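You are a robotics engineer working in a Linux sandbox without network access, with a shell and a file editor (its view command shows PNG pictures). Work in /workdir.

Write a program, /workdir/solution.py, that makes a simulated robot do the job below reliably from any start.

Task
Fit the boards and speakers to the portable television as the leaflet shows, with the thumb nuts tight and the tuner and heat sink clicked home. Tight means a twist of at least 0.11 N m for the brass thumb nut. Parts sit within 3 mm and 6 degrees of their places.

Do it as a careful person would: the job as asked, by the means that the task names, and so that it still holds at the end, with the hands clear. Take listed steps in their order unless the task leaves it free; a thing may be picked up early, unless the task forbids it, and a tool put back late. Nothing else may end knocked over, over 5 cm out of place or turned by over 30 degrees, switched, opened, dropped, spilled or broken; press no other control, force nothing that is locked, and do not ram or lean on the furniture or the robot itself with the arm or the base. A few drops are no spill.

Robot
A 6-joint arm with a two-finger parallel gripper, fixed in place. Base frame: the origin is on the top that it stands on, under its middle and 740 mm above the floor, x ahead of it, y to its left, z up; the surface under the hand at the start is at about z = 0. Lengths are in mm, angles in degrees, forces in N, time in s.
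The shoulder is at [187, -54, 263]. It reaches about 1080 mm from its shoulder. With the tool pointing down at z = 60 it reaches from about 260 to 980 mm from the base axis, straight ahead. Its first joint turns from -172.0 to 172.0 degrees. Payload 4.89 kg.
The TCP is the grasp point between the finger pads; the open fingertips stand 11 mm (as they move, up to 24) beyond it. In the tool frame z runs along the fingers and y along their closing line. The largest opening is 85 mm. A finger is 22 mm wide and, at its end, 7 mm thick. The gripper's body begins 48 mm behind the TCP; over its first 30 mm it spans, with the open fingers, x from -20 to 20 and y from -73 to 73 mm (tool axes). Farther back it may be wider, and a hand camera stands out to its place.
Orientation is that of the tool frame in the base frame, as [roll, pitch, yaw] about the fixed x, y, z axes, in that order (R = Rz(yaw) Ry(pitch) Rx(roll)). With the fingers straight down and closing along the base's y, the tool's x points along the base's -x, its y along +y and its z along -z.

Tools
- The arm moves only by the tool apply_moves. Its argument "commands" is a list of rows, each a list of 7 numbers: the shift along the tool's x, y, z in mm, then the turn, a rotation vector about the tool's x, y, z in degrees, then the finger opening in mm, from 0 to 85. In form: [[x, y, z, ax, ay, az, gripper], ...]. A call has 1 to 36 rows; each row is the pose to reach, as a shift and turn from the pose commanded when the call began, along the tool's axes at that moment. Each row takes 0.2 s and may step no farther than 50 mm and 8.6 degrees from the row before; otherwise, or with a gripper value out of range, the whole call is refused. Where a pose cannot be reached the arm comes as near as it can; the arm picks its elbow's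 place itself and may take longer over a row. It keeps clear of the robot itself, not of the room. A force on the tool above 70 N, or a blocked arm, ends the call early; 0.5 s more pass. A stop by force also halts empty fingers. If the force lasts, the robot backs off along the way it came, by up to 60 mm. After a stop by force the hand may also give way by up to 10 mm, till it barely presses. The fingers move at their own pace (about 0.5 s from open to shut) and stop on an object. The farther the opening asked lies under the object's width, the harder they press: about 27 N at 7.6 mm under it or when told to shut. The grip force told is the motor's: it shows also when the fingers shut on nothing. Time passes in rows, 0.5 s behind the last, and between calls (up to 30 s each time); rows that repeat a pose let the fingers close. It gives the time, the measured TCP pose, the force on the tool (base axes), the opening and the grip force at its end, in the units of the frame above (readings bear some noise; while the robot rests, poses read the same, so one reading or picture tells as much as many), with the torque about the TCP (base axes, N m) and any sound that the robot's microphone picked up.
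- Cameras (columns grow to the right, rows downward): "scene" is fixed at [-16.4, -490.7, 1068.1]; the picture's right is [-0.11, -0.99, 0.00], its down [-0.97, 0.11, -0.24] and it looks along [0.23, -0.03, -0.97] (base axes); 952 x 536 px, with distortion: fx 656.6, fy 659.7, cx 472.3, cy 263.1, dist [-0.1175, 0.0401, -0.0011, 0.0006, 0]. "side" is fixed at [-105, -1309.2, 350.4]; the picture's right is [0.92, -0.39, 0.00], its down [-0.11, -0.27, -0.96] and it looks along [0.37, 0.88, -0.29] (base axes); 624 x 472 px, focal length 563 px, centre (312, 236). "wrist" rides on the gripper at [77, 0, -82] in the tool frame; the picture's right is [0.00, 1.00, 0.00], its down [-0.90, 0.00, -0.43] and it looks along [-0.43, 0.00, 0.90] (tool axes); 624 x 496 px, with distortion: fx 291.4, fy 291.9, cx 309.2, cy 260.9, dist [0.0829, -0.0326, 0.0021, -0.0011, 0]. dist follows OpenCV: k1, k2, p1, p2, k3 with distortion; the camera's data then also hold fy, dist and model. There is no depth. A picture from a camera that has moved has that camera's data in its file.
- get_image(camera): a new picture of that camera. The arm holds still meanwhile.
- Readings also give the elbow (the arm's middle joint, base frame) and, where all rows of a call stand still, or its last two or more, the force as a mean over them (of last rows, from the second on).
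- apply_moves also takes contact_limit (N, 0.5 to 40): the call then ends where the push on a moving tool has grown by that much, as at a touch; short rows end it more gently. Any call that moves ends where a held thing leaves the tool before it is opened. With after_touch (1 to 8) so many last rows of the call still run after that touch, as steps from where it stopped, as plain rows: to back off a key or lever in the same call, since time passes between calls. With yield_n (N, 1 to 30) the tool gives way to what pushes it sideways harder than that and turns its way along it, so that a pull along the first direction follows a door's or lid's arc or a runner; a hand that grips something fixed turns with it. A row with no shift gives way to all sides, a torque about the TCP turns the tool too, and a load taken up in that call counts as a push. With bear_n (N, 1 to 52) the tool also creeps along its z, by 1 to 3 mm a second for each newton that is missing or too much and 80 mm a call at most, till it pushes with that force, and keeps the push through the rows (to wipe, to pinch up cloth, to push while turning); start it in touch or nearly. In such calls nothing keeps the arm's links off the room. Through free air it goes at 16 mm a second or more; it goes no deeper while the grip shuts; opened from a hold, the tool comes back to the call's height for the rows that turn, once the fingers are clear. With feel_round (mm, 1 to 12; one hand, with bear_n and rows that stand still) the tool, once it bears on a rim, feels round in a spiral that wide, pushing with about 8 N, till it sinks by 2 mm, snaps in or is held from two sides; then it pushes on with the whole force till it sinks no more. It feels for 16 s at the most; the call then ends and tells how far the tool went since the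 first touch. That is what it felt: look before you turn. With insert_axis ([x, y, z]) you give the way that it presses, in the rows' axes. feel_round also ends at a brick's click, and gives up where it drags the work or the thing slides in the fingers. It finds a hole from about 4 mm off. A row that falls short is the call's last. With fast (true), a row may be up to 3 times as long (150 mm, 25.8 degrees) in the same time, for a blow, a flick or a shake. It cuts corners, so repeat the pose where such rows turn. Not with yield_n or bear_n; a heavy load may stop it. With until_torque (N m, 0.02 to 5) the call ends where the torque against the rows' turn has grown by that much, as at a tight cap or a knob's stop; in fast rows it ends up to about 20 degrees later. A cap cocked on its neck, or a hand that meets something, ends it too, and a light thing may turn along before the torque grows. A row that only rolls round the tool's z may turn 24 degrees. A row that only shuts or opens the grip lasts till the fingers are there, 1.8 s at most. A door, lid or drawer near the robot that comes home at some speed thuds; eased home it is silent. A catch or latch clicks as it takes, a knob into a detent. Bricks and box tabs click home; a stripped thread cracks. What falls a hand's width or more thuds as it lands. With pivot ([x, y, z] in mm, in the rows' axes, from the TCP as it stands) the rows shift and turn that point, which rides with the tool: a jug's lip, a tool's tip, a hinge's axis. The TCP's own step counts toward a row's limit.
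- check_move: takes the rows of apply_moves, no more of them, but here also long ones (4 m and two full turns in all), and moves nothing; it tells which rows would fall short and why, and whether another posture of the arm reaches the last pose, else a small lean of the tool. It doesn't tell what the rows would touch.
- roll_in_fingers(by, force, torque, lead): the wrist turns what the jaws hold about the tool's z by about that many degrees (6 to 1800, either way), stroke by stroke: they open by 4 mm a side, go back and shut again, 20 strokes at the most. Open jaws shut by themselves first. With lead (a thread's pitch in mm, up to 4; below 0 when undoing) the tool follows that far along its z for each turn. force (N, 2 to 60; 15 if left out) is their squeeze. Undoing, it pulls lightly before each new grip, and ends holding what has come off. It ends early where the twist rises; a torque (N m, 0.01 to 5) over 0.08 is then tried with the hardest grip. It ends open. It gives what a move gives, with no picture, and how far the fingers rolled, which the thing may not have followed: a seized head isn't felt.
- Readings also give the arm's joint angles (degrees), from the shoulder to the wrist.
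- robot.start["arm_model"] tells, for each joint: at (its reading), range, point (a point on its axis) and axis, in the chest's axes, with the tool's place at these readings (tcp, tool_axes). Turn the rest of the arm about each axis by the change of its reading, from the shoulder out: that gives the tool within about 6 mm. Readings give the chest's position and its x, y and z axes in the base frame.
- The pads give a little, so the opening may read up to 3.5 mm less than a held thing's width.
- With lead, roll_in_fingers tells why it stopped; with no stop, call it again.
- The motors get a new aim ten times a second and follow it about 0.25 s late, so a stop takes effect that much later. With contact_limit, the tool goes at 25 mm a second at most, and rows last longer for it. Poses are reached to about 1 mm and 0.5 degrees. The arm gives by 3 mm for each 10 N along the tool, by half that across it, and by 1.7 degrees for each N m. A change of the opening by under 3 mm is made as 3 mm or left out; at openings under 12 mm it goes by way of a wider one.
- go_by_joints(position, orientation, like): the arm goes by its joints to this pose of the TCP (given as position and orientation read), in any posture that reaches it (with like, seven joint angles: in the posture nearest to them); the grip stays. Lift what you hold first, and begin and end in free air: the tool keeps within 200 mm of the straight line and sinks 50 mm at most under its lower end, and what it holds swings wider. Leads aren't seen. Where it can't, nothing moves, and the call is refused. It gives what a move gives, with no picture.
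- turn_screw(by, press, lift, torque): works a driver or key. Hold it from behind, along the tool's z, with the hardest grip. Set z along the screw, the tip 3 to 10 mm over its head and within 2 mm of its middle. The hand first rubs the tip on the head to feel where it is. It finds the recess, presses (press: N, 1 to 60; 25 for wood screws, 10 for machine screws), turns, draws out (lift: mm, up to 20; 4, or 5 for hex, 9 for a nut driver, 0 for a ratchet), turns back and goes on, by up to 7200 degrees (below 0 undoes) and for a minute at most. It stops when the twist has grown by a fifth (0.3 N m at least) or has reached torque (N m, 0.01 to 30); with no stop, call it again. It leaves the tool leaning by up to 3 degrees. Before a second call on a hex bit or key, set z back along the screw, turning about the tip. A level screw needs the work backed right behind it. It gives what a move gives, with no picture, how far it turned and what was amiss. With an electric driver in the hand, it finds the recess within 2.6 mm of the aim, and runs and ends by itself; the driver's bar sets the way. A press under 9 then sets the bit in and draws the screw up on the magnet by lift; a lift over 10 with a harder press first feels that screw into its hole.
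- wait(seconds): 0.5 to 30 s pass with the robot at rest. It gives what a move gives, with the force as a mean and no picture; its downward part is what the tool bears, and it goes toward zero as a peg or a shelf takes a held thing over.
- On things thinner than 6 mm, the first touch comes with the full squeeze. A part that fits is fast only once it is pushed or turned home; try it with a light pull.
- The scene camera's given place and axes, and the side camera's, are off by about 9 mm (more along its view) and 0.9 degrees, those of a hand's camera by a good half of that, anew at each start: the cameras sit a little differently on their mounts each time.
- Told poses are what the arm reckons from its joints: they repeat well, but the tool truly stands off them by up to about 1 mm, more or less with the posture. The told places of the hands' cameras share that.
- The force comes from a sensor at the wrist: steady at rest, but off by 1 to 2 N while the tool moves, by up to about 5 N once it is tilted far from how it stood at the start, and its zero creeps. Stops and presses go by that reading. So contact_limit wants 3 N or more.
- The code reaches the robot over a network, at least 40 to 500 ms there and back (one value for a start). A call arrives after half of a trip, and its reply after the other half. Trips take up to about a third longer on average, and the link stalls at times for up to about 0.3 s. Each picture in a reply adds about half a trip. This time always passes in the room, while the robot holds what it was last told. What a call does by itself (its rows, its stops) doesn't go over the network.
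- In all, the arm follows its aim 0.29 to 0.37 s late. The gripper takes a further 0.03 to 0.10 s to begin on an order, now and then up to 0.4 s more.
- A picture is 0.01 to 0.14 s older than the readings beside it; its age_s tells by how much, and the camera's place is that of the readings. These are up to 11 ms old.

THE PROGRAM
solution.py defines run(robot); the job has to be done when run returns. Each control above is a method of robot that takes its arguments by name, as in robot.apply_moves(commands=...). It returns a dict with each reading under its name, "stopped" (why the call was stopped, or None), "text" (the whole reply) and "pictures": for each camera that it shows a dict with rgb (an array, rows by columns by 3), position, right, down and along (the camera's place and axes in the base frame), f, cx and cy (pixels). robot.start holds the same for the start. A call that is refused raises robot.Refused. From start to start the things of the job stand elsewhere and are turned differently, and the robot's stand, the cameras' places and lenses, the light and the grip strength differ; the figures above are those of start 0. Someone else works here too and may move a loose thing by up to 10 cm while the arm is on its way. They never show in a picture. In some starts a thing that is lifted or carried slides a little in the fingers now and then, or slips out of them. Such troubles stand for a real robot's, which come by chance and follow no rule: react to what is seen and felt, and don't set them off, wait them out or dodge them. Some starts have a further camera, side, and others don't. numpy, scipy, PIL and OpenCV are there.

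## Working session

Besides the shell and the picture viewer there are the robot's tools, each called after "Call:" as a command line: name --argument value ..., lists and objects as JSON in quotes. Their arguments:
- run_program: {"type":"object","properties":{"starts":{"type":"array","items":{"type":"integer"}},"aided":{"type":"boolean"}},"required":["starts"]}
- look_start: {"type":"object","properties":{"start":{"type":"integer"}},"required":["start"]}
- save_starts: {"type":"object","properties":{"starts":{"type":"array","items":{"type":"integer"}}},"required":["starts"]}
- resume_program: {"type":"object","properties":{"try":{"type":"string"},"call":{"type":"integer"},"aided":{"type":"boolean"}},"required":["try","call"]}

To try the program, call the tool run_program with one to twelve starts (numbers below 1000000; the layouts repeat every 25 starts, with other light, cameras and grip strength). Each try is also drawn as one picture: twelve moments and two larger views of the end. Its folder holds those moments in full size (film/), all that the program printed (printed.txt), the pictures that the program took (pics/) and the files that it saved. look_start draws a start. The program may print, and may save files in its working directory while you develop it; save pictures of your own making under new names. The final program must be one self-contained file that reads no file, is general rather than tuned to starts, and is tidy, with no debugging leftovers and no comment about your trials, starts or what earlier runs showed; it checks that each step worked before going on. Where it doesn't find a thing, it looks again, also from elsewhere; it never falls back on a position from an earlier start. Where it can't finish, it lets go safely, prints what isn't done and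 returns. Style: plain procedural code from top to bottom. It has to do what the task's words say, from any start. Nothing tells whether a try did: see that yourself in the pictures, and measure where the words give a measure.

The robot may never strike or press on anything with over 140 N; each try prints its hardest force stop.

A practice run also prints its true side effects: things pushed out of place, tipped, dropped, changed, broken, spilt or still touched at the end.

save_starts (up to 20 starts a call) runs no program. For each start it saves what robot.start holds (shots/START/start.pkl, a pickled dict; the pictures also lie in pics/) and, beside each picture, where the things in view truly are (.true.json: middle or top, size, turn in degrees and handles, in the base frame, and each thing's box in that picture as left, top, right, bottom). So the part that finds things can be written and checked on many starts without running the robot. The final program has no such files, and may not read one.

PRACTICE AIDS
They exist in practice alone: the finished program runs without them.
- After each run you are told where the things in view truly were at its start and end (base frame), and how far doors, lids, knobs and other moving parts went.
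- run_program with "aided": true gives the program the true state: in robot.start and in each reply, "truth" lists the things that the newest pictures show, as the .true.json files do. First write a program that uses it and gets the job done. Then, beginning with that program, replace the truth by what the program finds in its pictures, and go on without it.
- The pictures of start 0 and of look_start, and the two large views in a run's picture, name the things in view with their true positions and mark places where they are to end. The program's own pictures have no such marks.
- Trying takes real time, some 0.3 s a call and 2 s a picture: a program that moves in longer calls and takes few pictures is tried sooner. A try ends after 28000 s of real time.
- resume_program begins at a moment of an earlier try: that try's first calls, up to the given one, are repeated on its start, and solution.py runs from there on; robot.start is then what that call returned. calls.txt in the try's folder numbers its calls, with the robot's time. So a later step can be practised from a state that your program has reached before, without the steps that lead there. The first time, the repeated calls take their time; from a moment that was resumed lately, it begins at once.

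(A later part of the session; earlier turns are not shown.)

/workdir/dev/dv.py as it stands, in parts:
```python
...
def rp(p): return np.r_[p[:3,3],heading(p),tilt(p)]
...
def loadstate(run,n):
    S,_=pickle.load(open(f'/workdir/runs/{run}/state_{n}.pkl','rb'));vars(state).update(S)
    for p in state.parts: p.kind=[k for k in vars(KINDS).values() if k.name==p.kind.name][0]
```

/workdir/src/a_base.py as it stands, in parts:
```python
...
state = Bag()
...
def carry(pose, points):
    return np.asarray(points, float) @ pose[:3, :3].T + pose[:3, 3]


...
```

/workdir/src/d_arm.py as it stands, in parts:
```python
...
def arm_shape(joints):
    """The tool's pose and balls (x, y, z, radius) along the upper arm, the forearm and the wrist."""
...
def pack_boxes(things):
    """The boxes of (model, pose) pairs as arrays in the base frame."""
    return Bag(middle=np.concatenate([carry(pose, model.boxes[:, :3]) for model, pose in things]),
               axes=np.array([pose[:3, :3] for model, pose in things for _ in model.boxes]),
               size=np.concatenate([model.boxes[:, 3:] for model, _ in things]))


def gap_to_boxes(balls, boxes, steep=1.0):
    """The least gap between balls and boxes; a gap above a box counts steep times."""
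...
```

```bash
cd /workdir && cat > dev/w8.py <<'E'
from dv import *
loadstate('021_start287',16)
j=np.array([-28.5,90.5,18.6,154.8,108.7,-162.4])
tool,upper,fore,wrist=arm_shape(j)
print(rp(tool));print(fore);print(wrist)
for m,p in state.fixtures:
    b=pack_boxes([(m,p)]);print(len(m.boxes),rp(p),round(gap_to_boxes(fore,b)),round(gap_to_boxes(wrist,b)),round(gap_to_boxes(upper[10:],b)))
print(carry(inv(state.tv),fore[:,:3]));print(carry(inv(state.tv),wrist[:,:3]));print(carry(inv(state.tv),upper[:,:3]))
E
cd dev && python3 w8.py; cd ..; cat runs/022_start287/printed.txt; grep -l "leant" runs/*/*.txt; tail -5 runs/021_start287/calls.txt; ls runs/022_start287 runs/022_start287/film
```

```text
[ 991.25 -442.     42.5   -54.15  131.42]
[[ 436.82 -196.63  259.29   66.  ]
 [ 466.42 -212.7   247.63   60.  ]
 [ 496.01 -228.77  235.97   54.  ]
 [ 525.6  -244.84  224.31   40.  ]
 [ 555.2  -260.91  212.65   40.  ]
 [ 584.79 -276.97  200.99   40.  ]
 [ 614.39 -293.04  189.33   40.  ]
 [ 643.98 -309.11  177.67   40.  ]
 [ 673.57 -325.18  166.     40.  ]
 [ 703.17 -341.25  154.34   40.  ]
 [ 732.76 -357.31  142.68   40.  ]
 [ 762.35 -373.38  131.02   40.  ]]
[[ 752.81 -390.96  131.02   40.  ]
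 [ 775.08 -349.95  131.02   40.  ]
 [ 797.35 -308.94  131.02   40.  ]
 [ 819.61 -267.92  131.02   40.  ]
 [ 816.58 -258.88  123.86   40.  ]
 [ 839.08 -271.1   150.11   40.  ]
 [ 861.59 -283.32  176.35   40.  ]
 [ 884.09 -295.54  202.59   40.  ]
 [ 875.24 -283.43  215.82   40.  ]
 [ 892.95 -307.64  189.36   40.  ]
 [ 910.66 -331.85  162.9    40.  ]]
1 [0. 0. 0. 0. 0.] 91 84 209
3 [0. 0. 0. 0. 0.] 229 573 110
13 [ 709.92 -317.09    0.    179.99    0.  ] 38 33 193
13 [ 709.92 -317.09    0.    179.99    0.  ] 147 101 246
1 [ 134.91 -487.04   59.    179.99   61.  ] 276 376 416
1 [ 708.63 -490.14   -0.18  179.9    60.67] 127 112 432
1 [ 708.63 -490.14   -0.18  179.9     0.82] 121 109 418
1 [ 847.92 -387.1    34.    179.99    0.  ] 60 57 439
1 [ 671.92 -387.08   34.    179.99    0.  ] 61 57 337
1 [ 747.92 -315.09   34.    179.99    0.  ] 47 45 328
1 [ 571.92 -315.07   34.    179.99    0.  ] 95 156 249
5 [ 759.92 -387.09   46.    179.99    0.  ] 21 21 315
3 [ 659.92 -315.08   46.    179.99    0.  ] 43 43 231
2 [ 847.92 -387.1    47.6   179.99    0.  ] 47 43 430
2 [ 671.92 -387.08   47.6   179.99    0.  ] 45 43 326
2 [ 747.92 -315.09   47.6   179.99    0.  ] 31 29 318
2 [ 571.92 -315.07   47.6   179.99    0.  ] 79 149 236
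2 [ 689.92 -307.09   47.6   179.99    0.  ] 40 44 268
4 [ 628.92 -309.08   47.6   179.99    0.  ] 53 91 239
1 [ 849.93 -239.1    34.    179.99    0.  ] 122 40 366
1 [ 749.93 -239.09   34.    179.99    0.  ] 93 46 290
1 [ 669.93 -239.08   34.    179.99    0.  ] 91 108 241
1 [ 569.93 -239.07   34.    179.99    0.  ] 108 192 201
[[ 273.11 -120.43  259.29]
 [ 243.52 -104.36  247.63]
 [ 213.92  -88.3   235.97]
 [ 184.33  -72.23  224.31]
 [ 154.73  -56.17  212.65]
 [ 125.13  -40.1   200.99]
 [  95.54  -24.04  189.33]
 [  65.94   -7.97  177.67]
 [  36.35    8.09  166.  ]
 [   6.75   24.16  154.34]
 [ -22.84   40.22  142.68]
 [ -52.44   56.29  131.02]]
[[ -42.89   73.87  131.02]
 [ -65.16   32.85  131.02]
 [ -87.42   -8.16  131.02]
 [-109.69  -49.17  131.02]
 [-106.65  -58.22  123.86]
 [-129.16  -46.    150.11]
 [-151.66  -33.78  176.35]
 [-174.17  -21.57  202.59]
 [-165.31  -33.67  215.82]
 [-183.02   -9.46  189.36]
 [-200.74   14.75  162.9 ]]
[[ 649.95 -317.03  113.  ]
 [ 649.95 -317.03  147.  ]
 [ 649.95 -317.03  181.  ]
 [ 649.95 -317.03  215.  ]
 [ 649.95 -317.03  249.  ]
 [ 649.95 -317.03  283.  ]
 [ 631.82 -350.43  263.  ]
 [ 612.74 -385.58  263.  ]
 [ 593.66 -420.73  263.  ]
 [ 574.57 -455.89  263.  ]
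 [ 584.11 -438.31  263.  ]
 [ 550.16 -419.88  262.66]
 [ 516.21 -401.45  262.33]
 [ 482.25 -383.02  261.99]
 [ 448.3  -364.58  261.65]
 [ 414.34 -346.15  261.31]
 [ 380.39 -327.72  260.98]
 [ 346.43 -309.29  260.64]
 [ 312.48 -290.86  260.3 ]
 [ 278.52 -272.42  259.97]
 [ 244.57 -253.99  259.63]
 [ 210.61 -235.56  259.29]]
[ -28.    83.2   32.5  160.6  109.1 -161.9]
every row is in reach
t: 1362.0
position: [991.4, -441.8, 43.4]
orientation: [-179.7, -48.6, -54.2]
contact_force: [0.8, 0.8, -0.4]
ft_torque: [-0.1, 0.01, -0.09]
opening: 85.3
finger_force: 0.1
joint angles: [-28.5, 90.5, 0.0, 18.6, 154.8, 108.7, -162.4]
elbow: [437.1, -197.0, 259.9]
joints allow a turn about the tool's z of: [330.0, -10.0]
the forearm leant on something, up to 41 N
chest position: [-0.3, 0.1, 263.0]
chest axes: [[1.0, 0.0, 0.001], [0.0, 1.0, -0.0005], [-0.001, 0.0005, 1.0]]
hardest press of base, trunk or arm so far: 41 N
[ -28.7   93.5   12.5  152.1  108.5 -162.5] t: 1363.9
position: [996.2, -446.9, 44.4]
orientation: [-179.4, -49.0, -54.4]
contact_force: [0.9, 0.9, -0.2]
ft_torque: [-0.09, 0.04, -0.1]
opening: 85.3
finger_force: 0.1
joint angles: [-28.7, 93.5, 0.0, 12.5, 152.1, 108.5, -162.5]
elbow: [435.9, -197.3, 236.9]
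joints allow a turn about the tool's
runs/022_start287/printed.txt
707 2263.8 s get_image
708 2265.5 s apply_moves
709 2268.2 s apply_moves
710 2269.3 s apply_moves
711 2271.0 s apply_moves
runs/022_start287:
calls.txt
film
film.png
log.txt
printed.txt
solution.py

runs/022_start287/film:
00_0s.png
01_39s.png
02_70s.png
03_109s.png
04_159s.png
05_204s.png
06_294s.png
07_411s.png
08_714s.png
09_1071s.png
10_1190s.png
11_1364s.png
```

View /workdir/runs/022_start287/film/11_1364s.png

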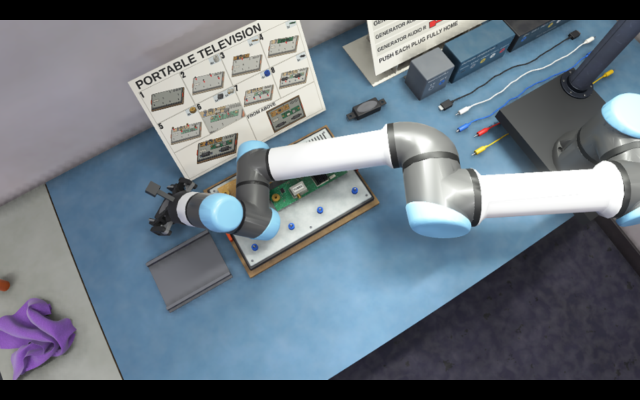

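```bash
cd /workdir && grep -h -B4 -A3 BLOCKED runs/021*/log.txt runs/020*/log.txt | cut -c1-170 | head -150
```

```text
[114 175] creep [ 0.23  0.18 -0.2 ] [-0.9, 0.6, 0.3]  None
[117 181] hand [-0.05  0.02 -0.03  0.    0.02  0.  ] 0.59 12.8
[117 181] tv [-0.03  0.47  0.21  0.02 -0.01 -0.02] 0.84
[119 184] creep [ 0.02 -0.44 23.44] [-0.4, 0.7, -0.3] stopped in row 5: the force on None
[119 184] BLOCKED 21.94
[120 184]   ! apply_moves stopped in row 3: it sank and bears again, or is held from two sides; the commanded pose is now the measured one None [ 264. -578.   60.]
[120 192] felt [ -0.38   0.37 -22.6 ] [2.2, -0.5, 0.3] stopped in row 3: it sank and bears again, or is held from two sides; the commanded pose is now the measured one
[123 195] seat [-0.04 -0.05 -0.84  0.13 -0.14  0.  ] 0.29 0.86
--
[552 1574] creep [ 0.26 -0.17 -0.56] [0.6, 0.2, 0.0]  None
[555 1580] hand [-0.05  0.01 -0.06 -0.01 -0.11 -0.  ] 0.8 14.0
[555 1580] tv [-0.21 -0.37  0.36  0.01 -0.03  0.  ] 0.87
[557 1584] creep [ 0.53 -0.62  8.92] [0.7, -0.6, 0.1] stopped in row 11: the force o None
[557 1584] BLOCKED 7.42
[558 1584]   ! apply_moves stopped in row 3: it sank and bears again, or is held from two sides; the commanded pose is now the measured one None [ 190. -400.   58.]
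[558 1592] felt [ 1.11 -0.5  -9.6 ] [0.3, -1.3, 0.6] stopped in row 3: it sank and bears again, or is held from two sides; the commanded pose is now the measured one
[561 1594] seat [-0.16 -0.03 -0.04  0.11 -0.3   0.  ] 0.52 0.24
--
[135 221] creep [-0.23  0.24 -0.07] [-0.3, -0.1, 0.1]  None
[138 228] hand [ 0.13 -0.31  0.16 -0.03  0.01  0.  ] 0.73 12.4
[138 228] tv [-1.26  0.23  0.3  -0.02 -0.02 -0.06] 0.82
[140 231] creep [ 0.18 -0.5  23.44] [0.3, -0.2, 0.6] stopped in row 5: the force on None
[140 231] BLOCKED 21.94
[141 231]   ! apply_moves stopped in row 3: it sank and bears again, or is held from two sides; the commanded pose is now the measured one None [ 314. -528.   60.]
[141 239] felt [ -1.28   0.63 -22.7 ] [1.9, 0.0, 0.4] stopped in row 3: it sank and bears again, or is held from two sides; the commanded pose is now the measured one
[144 242] seat [ 0.03  0.1   1.2  -0.24  0.08  0.  ] 0.11 1.24
--
[214 359] creep [-0.88 -0.32 -0.44] [0.3, 0.2, 0.2]  None
[218 369] hand [ 0.01 -0.07  0.05 -0.01  0.12 -0.  ] 0.72 19.6
[218 369] tv [ 0.48 -1.3   0.52 -0.02 -0.02  0.02] 0.88
[220 372] creep [ 0.25 -0.57  9.18] [0.2, 0.0, -0.4] stopped in row 5: the force on None
[220 372] BLOCKED 7.68
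[221 372]   ! apply_moves stopped in row 3: it sank and bears again, or is held from two sides; the commanded pose is now the measured one None [ 387. -251.   82.]
[221 376] felt [ 0.17 -0.1  -4.  ] [0.0, 0.1, 1.0] stopped in row 3: it sank and bears again, or is held from two sides; the commanded pose is now the measured one
[226 384] creep [-0.24  0.67  0.  ] [0.2, 0.1, 0.3]  None
--
[459 1406] creep [-0.2  -0.47  0.27] [0.4, -0.3, -1.0]  None
[462 1414] hand [ 0.1  -0.08  0.07  0.01 -0.06  0.  ] 0.71 14.0
[462 1414] tv [-0.91  0.55  0.26 -0.01 -0.01 -0.01] 0.85
[464 1417] creep [-0.09  0.06 17.66] [1.3, -0.1, 0.1] stopped in row 6: the force on None
[464 1417] BLOCKED 16.16
[465 1417]   ! apply_moves stopped in row 3: the force on the tool passed its limit at 70 N (the readings are from after the stop); the commanded pose is now the measured
[465 1421] felt [ -0.49   0.7  -19.2 ] [4.7, -10.6, -4.9] stopped in row 3: the force on the tool passed its limit at 70 N (the readings are from after the stop); the com
[468 1424] seat [-0.08 -0.17 -1.55  0.34 -0.18  0.  ] 0.45 1.62
--
[504 1477] creep [0.49 0.05 0.15] [0.5, -0.4, -0.5]  None
[507 1483] hand [-0.06  0.08 -0.05 -0.   -0.05 -0.  ] 0.59 13.6
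[507 1483] tv [-0.01 -0.42  0.14 -0.   -0.01 -0.04] 0.74
[509 1486] creep [-0.27 -0.09 17.52] [0.4, -1.0, -0.8] stopped in row 6: the force on None
[509 1486] BLOCKED 16.02
[510 1486]   ! apply_moves stopped in row 3: it sank and bears again, or is held from two sides; the commanded pose is now the measured one None [ 239. -429.   60.]
[510 1496] felt [ -0.24   0.76 -17.  ] [1.8, -1.1, 0.9] stopped in row 3: it sank and bears again, or is held from two sides; the commanded pose is now the measured one
[513 1498] seat [ 0.01  0.08  0.23 -0.09  0.02 -0.  ] 0.56 0.26
--
[527 1517] creep [-0.15 -0.29  0.56] [0.8, -1.3, -0.9]  None
[530 1523] hand [-0.03 -0.02 -0.01  0.    0.03 -0.  ] 0.69 14.0
[530 1523] tv [ 0.64 -1.33  0.3   0.    0.01  0.  ] 0.85
[532 1527] creep [-0.16  0.33 17.51] [0.9, 0.1, -0.1] stopped in row 6: the force on None
[532 1527] BLOCKED 16.01
[533 1527]   ! apply_moves stopped in row 3: it sank and bears again, or is held from two sides; the commanded pose is now the measured one None [ 238. -530.   60.]
[533 1535] felt [ -0.1    0.97 -16.9 ] [2.6, -1.3, 0.2] stopped in row 3: it sank and bears again, or is held from two sides; the commanded pose is now the measured one
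[536 1538] seat [ 0.14  0.1   2.37 -0.19  0.2  -0.  ] 0.41 2.42
--
[92 163] creep [0.34 0.03 0.23] [-0.5, -0.1, 0.2]  None
[95 170] hand [0.06 0.15 0.07 0.02 0.01 0.  ] 0.64 12.5
[95 170] tv [-0.02  0.27  0.08  0.01  0.02  0.02] 0.77
[97 174] creep [ 0.38  0.26 22.85] [-0.2, -0.4, 0.0] stopped in row 6: the force on None
[97 174] BLOCKED 21.35
[98 174]   ! apply_moves stopped in row 3: it sank and bears again, or is held from two sides; the commanded pose is now the measured one None [ 748. -315.   60.]
[98 181] felt [ -0.44  -0.88 -22.4 ] [0.7, 0.5, 0.3] stopped in row 3: it sank and bears again, or is held from two sides; the commanded pose is now the measured one
[101 184] seat [-0.14  0.09  1.53 -0.16 -0.31 -0.  ] 0.39 1.58
--
[352 1206] creep [ 0.28 -0.11  0.08] [0.4, -0.5, 0.1]  None
[355 1213] hand [-0.08  0.16 -0.03 -0.    0.08 -0.  ] 0.79 14.3
[355 1213] tv [ 0.24  0.46  0.08 -0.    0.   -0.03] 0.77
[357 1218] creep [0.81 0.42 9.53] [0.4, 0.8, -0.2] stopped in row 11: the force o None
[357 1218] BLOCKED 8.03
[358 1218]   ! apply_moves stopped in row 3: it sank and bears again, or is held from two sides; the commanded pose is now the measured one None [ 850. -239.   59.]
[358 1225] felt [ 0.26  0.58 -9.4 ] [2.2, 0.1, 0.9] stopped in row 3: it sank and bears again, or is held from two sides; the commanded pose is now the measured one
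[361 1228] seat [ 0.24 -0.19 -0.77  0.28  0.46 -0.  ] 0.52 0.93
```

```bash
cd /workdir && grep -h -E "SLIP|search|suspect|stray|NOT S|MISSED|MOVED|ASIDE|CARRY|NO WAY|NO PLAN|thud" runs/021_start275/log.txt runs/021_start281/log.txt | cut -c1-200
```

```text
[162 256] MISSED
[170 270] search green signal board 1 1 34
[176 279] stray green signal board [(1, 0.73), (1, 0.73), (0, 0.72), (0, 0.72), (0, 0.72), (0, 0.72), (0, 0.72)] [231.85 -90.73  14.7   -0.68   0.62] 0.9
[213 367] CARRY FAILED 46 stopped in row 7: the held thing left the tool; the commanded pose is now the measured one 10.8 [ 250.5 -655.3  117.2  138.6  168.2]
[213 367] SLIP [ 250.5 -655.3  117.2  138.6  168.2]
[219 376] search brass thumb nut 3 4 22
[219 376] suspect brass thumb nut [ 192.21 -180.31   11.  ] 0.92
[225 385] stray brass thumb nut [(143, 0.25), (136, 0.23), (136, 0.2), (45, 0.18), (45, 0.14), (44, 0.14), (90, 0.08)] [ 175.75 -176.16   21.71  179.96  142.67] 0.48
[232 403] MISSED
[240 416] search brass thumb nut 3 4 200
[240 416] suspect brass thumb nut [ 245.97 -476.04   54.6 ] 0.55
[246 427] stray brass thumb nut [(90, 0.17), (49, 0.15), (90, 0.14), (90, 0.14), (48, 0.14), (44, 0.13), (139, 0.12)] [ 230.1  -468.83   63.54    1.03   90.  ] 0.35
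[246 427] NOT SEEN brass thumb nut
[249 437] search brass thumb nut 3 4 200
[249 437] suspect brass thumb nut [ 306.21 -456.04   41.  ] 0.71
[255 448] stray brass thumb nut [(90, 0.15), (90, 0.11), (140, 0.1), (137, 0.09), (43, 0.09), (42, 0.09), (44, 0.09)] [ 293.04 -459.53   43.7  -179.33   90.01] 0.37
[255 448] NOT SEEN brass thumb nut
[258 459] search brass thumb nut 3 4 200
[258 459] suspect brass thumb nut [ 350.36 -585.51   41.  ] 0.61
[264 472] stray brass thumb nut [(90, 0.29), (90, 0.28), (136, 0.23), (90, 0.19), (43, 0.17), (43, 0.16), (134, 0.13)] [ 348.78 -582.2    43.71  -90.05   90.03] 0.54
[272 494] MISSED
[280 504] stray brass thumb nut [(0, 0.48), (136, 0.35), (46, 0.33), (140, 0.33), (180, 0.32), (180, 0.31), (133, 0.3)] [ 238.72 -671.73    0.     -0.      0.  ] 0.84
[290 529] CARRY FAILED 45 stopped in row 26: the held thing left the tool; the commanded pose is now the measured one 10.8 [ 304.6 -485.1  142.2   44.8  169.5]
[290 529] SLIP [ 304.6 -485.1  142.2   44.8  169.5]
[293 534] search brass thumb nut 3 4 200
[293 534] suspect brass thumb nut [ 321.04 -507.34   41.  ] 1.09
[299 546] stray brass thumb nut [(180, 0.47), (0, 0.44), (180, 0.28), (0, 0.28), (137, 0.27), (45, 0.27), (37, 0.26)] [ 330.84 -506.7    48.   -180.    180.  ] 0.73
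[308 578] CARRY FAILED 0 None 18.8 [ 331.2 -514.9   73.2  -89.6  146.9]
[312 590] PUT ASIDE [  22.49 -523.88    9.34  -45.33   90.13] 6.18
[322 613] stray brass thumb nut [(0, 0.46), (43, 0.29), (41, 0.28), (131, 0.27), (43, 0.27), (131, 0.25), (180, 0.24)] [  15.75 -528.33    0.     -0.      0.  ] 0.83
[355 816] stray brass thumb nut [(0, 0.45), (54, 0.37), (135, 0.33), (180, 0.32), (137, 0.31), (135, 0.3), (0, 0.3)] [ 324.39 -799.12    0.      0.      0.  ] 0.86
[391 1026] stray brass thumb nut [(0, 0.46), (180, 0.36), (42, 0.35), (139, 0.35), (140, 0.34), (140, 0.34), (43, 0.33)] [ 280.67 -800.8     0.      0.      0.  ] 0.85
[425 1227] stray brass thumb nut [(35, 0.31), (35, 0.29), (47, 0.24), (90, 0.22), (145, 0.21), (141, 0.19), (138, 0.19)] [ 383.4  -841.9     5.33  -90.2    35.3 ] 0.58
[432 1240] MISSED
[438 1253] search brass thumb nut 1 1 28
[444 1264] stray brass thumb nut [(0, 0.48), (0, 0.48), (50, 0.39), (49, 0.39), (0, 0.37), (41, 0.37), (136, 0.35)] [ 383.27 -847.09    0.      0.      0.  ] 0.88
[577 1611]   ! apply_moves stopped in row 14: the held thing left the tool; the commanded pose is now the measured one thud [ 120. -675.  113.]
[577 1615] CARRY FAILED 46 stopped in row 14: the held thing left the tool; the commanded pose is now the measured one 5.5 [ 120.4  -675.4   113.   -152.6   179.68]
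[577 1615] SLIP [ 120.4  -675.4   113.   -152.6   179.68]
[581 1624] search blue bush 2 2 25
[587 1635] stray blue bush [(0, 0.54), (45, 0.33), (0, 0.32), (47, 0.32), (46, 0.31), (90, 0.25), (90, 0.25)] [ 102.24 -709.34    0.     -0.      0.  ] 0.9
[612 1673] stray blue bush [(0, 0.55), (0, 0.34), (47, 0.32), (48, 0.31), (48, 0.31), (90, 0.25), (90, 0.23)] [ 108.59 -876.33    0.      0.      0.  ] 0.86
[91 149] MISSED
[96 155] search white spacer 2 2 22
[102 166] stray white spacer [(0, 0.57), (0, 0.38), (42, 0.35), (42, 0.34), (45, 0.33), (90, 0.32), (90, 0.32)] [ 108.91 -524.3     0.     -0.      0.  ] 0.92
[127 207] stray white spacer [(0, 0.56), (0, 0.36), (41, 0.35), (42, 0.34), (90, 0.33), (41, 0.32), (90, 0.29)] [ 258.93 -814.49    0.     -0.      0.  ] 0.92
[144 242] NOT SEATED
[150 248] stray white spacer [(0, 0.25), (41, 0.21), (41, 0.2), (42, 0.19), (90, 0.16), (90, 0.15), (0, 0.15)] [ 314.3 -527.1   34.     0.     0. ] 0.59
[362 1168]   ! apply_moves stopped in row 17: the held thing left the tool; the commanded pose is now the measured one thud [ 326. -611.  120.]
[362 1172] CARRY FAILED 4 stopped in row 17: the held thing left the tool; the commanded pose is now the measured one 20.8 [ 325.7  -610.9   119.6    14.9   179.78]
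[362 1172] SLIP [ 325.7  -610.9   119.6    14.9   179.78]
[365 1175] search heat sink 0 1 22
[365 1175] suspect heat sink [-310.91  -25.17    9.  ] 0.71
[373 1199] stray heat sink [(90, 0.1), (90, 0.1), (90, 0.1), (90, 0.1), (90, 0.09), (90, 0.09), (90, 0.08)] [-279.81  -37.87   22.98   53.82   90.  ] 0.25
[373 1199] NOT SEEN heat sink
[377 1230] search heat sink 0 1 34
[377 1230] suspect heat sink [131.35   3.24   9.  ] 0.7
[377 1230] NOT SEEN heat sink
[380 1236] search heat sink 0 1 34
[380 1236] suspect heat sink [132.21   4.4    9.  ] 0.74
[380 1236] suspect heat sink [157.34  23.54   9.  ] 0.63
[380 1236] NOT SEEN heat sink
[383 1243] search heat sink 0 1 34
[383 1243] suspect heat sink [128.62   0.81   9.  ] 0.69
[383 1243] suspect heat sink [157.34  22.35   9.  ] 0.6
[383 1243] suspect heat sink [ -9.14 -93.66  69.  ] 0.57
[383 1243] NOT SEEN heat sink
[386 1249] search heat sink 0 1 34
[386 1249] suspect heat sink [125.05  18.04   9.  ] 0.85
[386 1249] suspect heat sink [152.57  33.59   9.  ] 0.77
[386 1249] suspect heat sink [ -4.2  -92.15  69.  ] 0.72
[386 1249] suspect heat sink [ 85.39 -36.41  69.  ] 0.72
[386 1249] NOT SEEN heat sink
[389 1255] search heat sink 0 1 34
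[389 1255] suspect heat sink [126.21  19.25   9.  ] 0.84
[389 1255] suspect heat sink [152.54  36.01   9.  ] 0.76
[389 1255] suspect heat sink [ -5.22 -93.13  69.  ] 0.73
[389 1255] suspect heat sink [ 83.37 -37.39  69.  ] 0.7
[389 1255] suspect heat sink [120.21  13.38  69.  ] 0.63
[392 1265] stray heat sink [(0, 0.29), (0, 0.27), (0, 0.27), (18, 0.25), (18, 0.25), (180, 0.23), (180, 0.23)] [ 117.51   26.77   84.07 -136.15    0.  ] 0.42
[392 1265] NO PLAN heat sink [ 117.51   26.77   84.07 -136.15    0.  ]
[398 1277] stray heat sink [(19, 0.32), (19, 0.32), (0, 0.24), (0, 0.22), (0, 0.22), (20, 0.21), (20, 0.21)] [108.02  26.04  81.77 -31.11  19.27] 0.44
[398 1277] NO PLAN heat sink [108.02  26.04  81.77 -31.11  19.27]
[404 1296] stray heat sink [(19, 0.26), (21, 0.26), (21, 0.26), (19, 0.26), (0, 0.24), (0, 0.23), (0, 0.23)] [100.78  16.72  72.82 -91.09  19.09] 0.37
[404 1296] NO PLAN heat sink [100.78  16.72  72.82 -91.09  19.09]
[418 1330] NOT SEEN heat sink
[421 1332] search heat sink 1 1 349
[427 1346] stray heat sink [(0, 0.6), (0, 0.6), (0, 0.49), (90, 0.49), (90, 0.48), (16, 0.47), (16, 0.47)] [ 329.81 -646.9     0.    107.14    0.  ] 0.71
[552 1559] CARRY FAILED 4 stopped in row 7: the held thing left the tool; the commanded pose is now the measured one 24.8 [ 422.2   38.4  112.2 -145.   179.9]
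[552 1559] SLIP [ 422.2   38.4  112.2 -145.   179.9]
[555 1564] search slim speaker 1 2 31
[555 1564] suspect slim speaker [284.16 -77.81  16.  ] 1.08
[561 1576] stray slim speaker [(90, 0.08), (180, 0.07), (22, 0.07), (0, 0.07), (16, 0.07), (15, 0.07), (90, 0.07)] [325.66 -42.42  65.52  -8.62  90.  ] 0.25
[561 1576] NOT SEEN slim speaker
[564 1599] search slim speaker 1 2 34
[564 1599] suspect slim speaker [281.14 -78.31  16.  ] 1.08
[564 1599] suspect slim speaker [ 231.87 -149.87   16.  ] 0.61
[570 1611] stray slim speaker [(95, 0.28), (174, 0.23), (92, 0.22), (93, 0.21), (94, 0.19), (86, 0.19), (173, 0.18)] [ 241.09 -130.16   19.77   92.06   95.16] 0.39
[577 1641] MISSED
[582 1648] search slim speaker 1 2 34
[582 1648] suspect slim speaker [280.4  -79.14  16.  ] 1.08
[582 1648] suspect slim speaker [ 231.13 -150.71   16.  ] 0.6
[588 1660] stray slim speaker [(95, 0.26), (92, 0.24), (94, 0.22), (92, 0.21), (174, 0.19), (90, 0.19), (169, 0.17)] [ 240.93 -129.86   20.35   92.03   95.19] 0.38
[591 1685] MOVED
[594 1689] search slim speaker 1 2 34
[594 1689] suspect slim speaker [281.14 -77.97  16.  ] 1.08
[594 1689] suspect slim speaker [ 231.86 -149.54   16.  ] 0.62
[600 1702] stray slim speaker [(96, 0.24), (92, 0.22), (174, 0.22), (93, 0.21), (90, 0.2), (173, 0.19), (90, 0.18)] [ 202.73 -127.21   21.63  -90.75   96.42] 0.44
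[603 1735] MOVED
[606 1739] search slim speaker 1 2 34
[606 1739] suspect slim speaker [280.24 -78.26  16.  ] 1.08
[606 1739] suspect slim speaker [ 230.97 -149.83   16.  ] 0.6
[612 1752] stray slim speaker [(95, 0.26), (92, 0.23), (90, 0.21), (173, 0.19), (92, 0.19), (180, 0.17), (169, 0.16)] [ 240.91 -129.48   19.42   92.27   94.98] 0.38
[619 1786] MISSED
[624 1794] search slim speaker 1 2 34
[624 1794] suspect slim speaker [280.78 -78.43  16.  ] 1.08
[624 1794] suspect slim speaker [ 231.51 -150.     16.  ] 0.61
[630 1806] stray slim speaker [(95, 0.27), (93, 0.22), (93, 0.22), (96, 0.21), (90, 0.21), (92, 0.21), (180, 0.21)] [ 241.23 -129.87   20.15   92.29   95.27] 0.42
[633 1835] MOVED
[636 1840] search slim speaker 1 2 34
[636 1840] suspect slim speaker [280.19 -78.05  16.  ] 1.08
[636 1840] suspect slim speaker [ 230.91 -149.61   16.  ] 0.61
[642 1853] stray slim speaker [(93, 0.23), (91, 0.21), (90, 0.2), (173, 0.2), (90, 0.19), (90, 0.19), (90, 0.17)] [ 237.7  -128.38   20.8   -82.85   92.84] 0.35
[642 1853] NOT SEEN slim speaker
[645 1881] search slim speaker 1 2 34
[645 1881] suspect slim speaker [281.11 -78.25  16.  ] 1.08
[645 1881] suspect slim speaker [ 231.84 -149.82   16.  ] 0.62
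[645 1881] suspect slim speaker [ 326.86 -152.16   16.  ] 0.59
[651 1894] stray slim speaker [(90, 0.17), (90, 0.17), (94, 0.16), (94, 0.16), (93, 0.15), (20, 0.15), (90, 0.15)] [ 352.08 -122.08   30.99  -82.46   90.  ] 0.26
[651 1894] NOT SEEN slim speaker
[654 1922] search slim speaker 1 2 34
[654 1922] suspect slim speaker [281.39 -76.42  16.  ] 1.08
[654 1922] suspect slim speaker [ 235.63 -150.33   16.  ] 0.64
[654 1922] suspect slim speaker [ 323.62 -152.68   16.  ] 0.61
[654 1922] suspect slim speaker [476.47  -1.78  12.  ] 0.53
[660 1936] stray slim speaker [(90, 0.39), (90, 0.38), (93, 0.38), (97, 0.37), (90, 0.36), (97, 0.35), (171, 0.27)] [ 478.67  -10.25   17.   -140.56   90.  ] 0.54
[668 1976] CARRY FAILED 0 None 74.0 [457.4  15.1  34.8 129.5 147. ]
[673 1997] PUT ASIDE [  76.25 -508.15    3.02  134.51    0.22] 0
[681 2011] stray slim speaker [(0, 0.6), (0, 0.6), (0, 0.59), (7, 0.55), (9, 0.51), (180, 0.44), (180, 0.44)] [  75.61 -507.96    0.    -45.48    0.  ] 0.67
[706 2065] stray slim speaker [(6, 0.57), (0, 0.53), (173, 0.44), (173, 0.44), (173, 0.44), (0, 0.39), (18, 0.38)] [ 399.82 -678.17   -0.57 -108.75    6.25] 0.67
[722 2110] NOT SEATED
[728 2117] stray slim speaker [(5, 0.54), (6, 0.54), (5, 0.52), (0, 0.52), (174, 0.47), (174, 0.43), (174, 0.42)] [ 237.54 -480.18   34.52  -90.98    4.93] 0.64
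```

```bash
cd /workdir && cat dev/w6.py dev/v3.py; ls /tmp/*.pkl; sed -n 1,60p dev/w3.py
```

```text
from dv import *
L=Lazy(sys.argv[1]);a,b=L[int(sys.argv[2])],L[int(sys.argv[3])]
print(to_row(inv(a.tool)@b.tool))
f=make_map(b,8,1.1*b.eye[2,3],1.2,[])
A=sample(a.log,project(a,f.points));B=sample(b.log,project(b,f.points));d=cv2.GaussianBlur(B-A,(0,0),1.2);m=np.median(d[f.visible>.5],0);print(m)
d=(d-m)*(f.visible>.99)[...,None]
ys,xs=np.nonzero(f.visible>.5);c=lambda im:im[ys.min():ys.max(),xs.min():xs.max()]
sheet([c(np.clip(np.exp(B)-10,0,255).astype(np.uint8)[:,:,::-1]),c(np.clip(128+400*d,0,255).astype(np.uint8)[:,:,::-1])],2)
from dv import *
import time
_d=detour;N=[0]
def detour(*a):
    N[0]+=1;t=time.time();r=_d(*a);print(f' detour {time.time()-t:.1f}s rows {r and len(r)}',end=';');return r
for run in sys.argv[1:]:
    loadstate(run,0);t0=time.time();tool=state.tv@shift(0,0,200)@DOWN@turn(z=1);side=1;state.joints=joints_for(tool,1);print(run,end=' ')
    for n,(kind,place) in enumerate(STEPS):
        goal=state.tv@place
        if loose(kind):
            part=min(loose(kind),key=lambda p:apart(p.pose,goal));plan=make_plan(part,goal)
            if not plan: print('NOPLAN',n,end=' ');continue
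            if plan.grip.cost>20: print(f'[{n} grip {plan.grip.cost:.0f}]',end=' ')
            if plan.pick.side!=side:
                side=plan.pick.side;tool=shift(60,0)@turn(z=-70)@shift(400,0,240)@DOWN@turn(z=1)
            hand=np.r_[hand_shape(50),hand_shape(plan.grip.opening)]
            if not find_route(tool,plan.pick.pose@shift(0,0,-APPROACH),side,hand,obstacles()): print('NOWAY pick',n,end=' ')
            forget(part);hand=np.r_[hand_shape(plan.grip.width),load_shape(kind.model,plan.grip.pose)];tool=plan.pick.pose
            if plan.place.side!=side:
                side=plan.place.side;tool=shift(60,0)@turn(z=-70)@shift(400,0,240)@DOWN@turn(z=1)
            g=shift(0,0,kind.entry+HOVER)@plan.place.pose
            if not find_route(tool,g,side,hand,obstacles()): print('NOWAY place',n,end=' ')
            tool=g;state.joints=plan.place.joints
        state.fixtures.append((kind.model,goal))
    print(f'{time.time()-t0:.0f}s',flush=True)
/tmp/events.pkl
/tmp/rows.pkl
from dv import *
T=pack_boxes([(TABLE,np.eye(4))])
for name,kind in vars(KINDS).items():
    if kind.board: continue
    for fn,face in zip('up y+ y- x+ x- down'.split(),FACES):
        if fn=='up' or kind.ring and fn[0]=='x': continue
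        pose=lying(kind.size,face);ok=[]
        for g in kind.grips:
            tool=pose@g.pose
            if tool[2,2]<-0.5 and lowest(tool,np.r_[hand_shape(g.opening),hand_shape(g.width+2)])>0.8: ok.append(g)
        out=[]
        for g in ok[:3]:
            bf=best_face(g);r=lying(kind.size,bf)@g.pose
            out.append(f"c{g.cost:.0f} w{g.width} lean{180-tilt(pose@g.pose):.0f}->{180-tilt(r):.0f} face{tilt(bf):.0f} low{lowest(r,hand_shape(g.release)):.1f}")
        print(name,len(kind.grips),fn,len(ok),' | '.join(out))
```

```bash
cd /workdir/dev && python3 w6.py 021_start275 200 240 && cp ../pics/a.png ../pics/b.png && python3 w6.py 021_start281 34 564
```

```text
[ 0.27 -0.5  -0.24 -0.15 -0.1   0.19]
[-0.12 -0.12 -0.12]
[ 0.19  0.51 -0.2  -0.    0.3   0.2 ]
[0.08 0.08 0.08]
```

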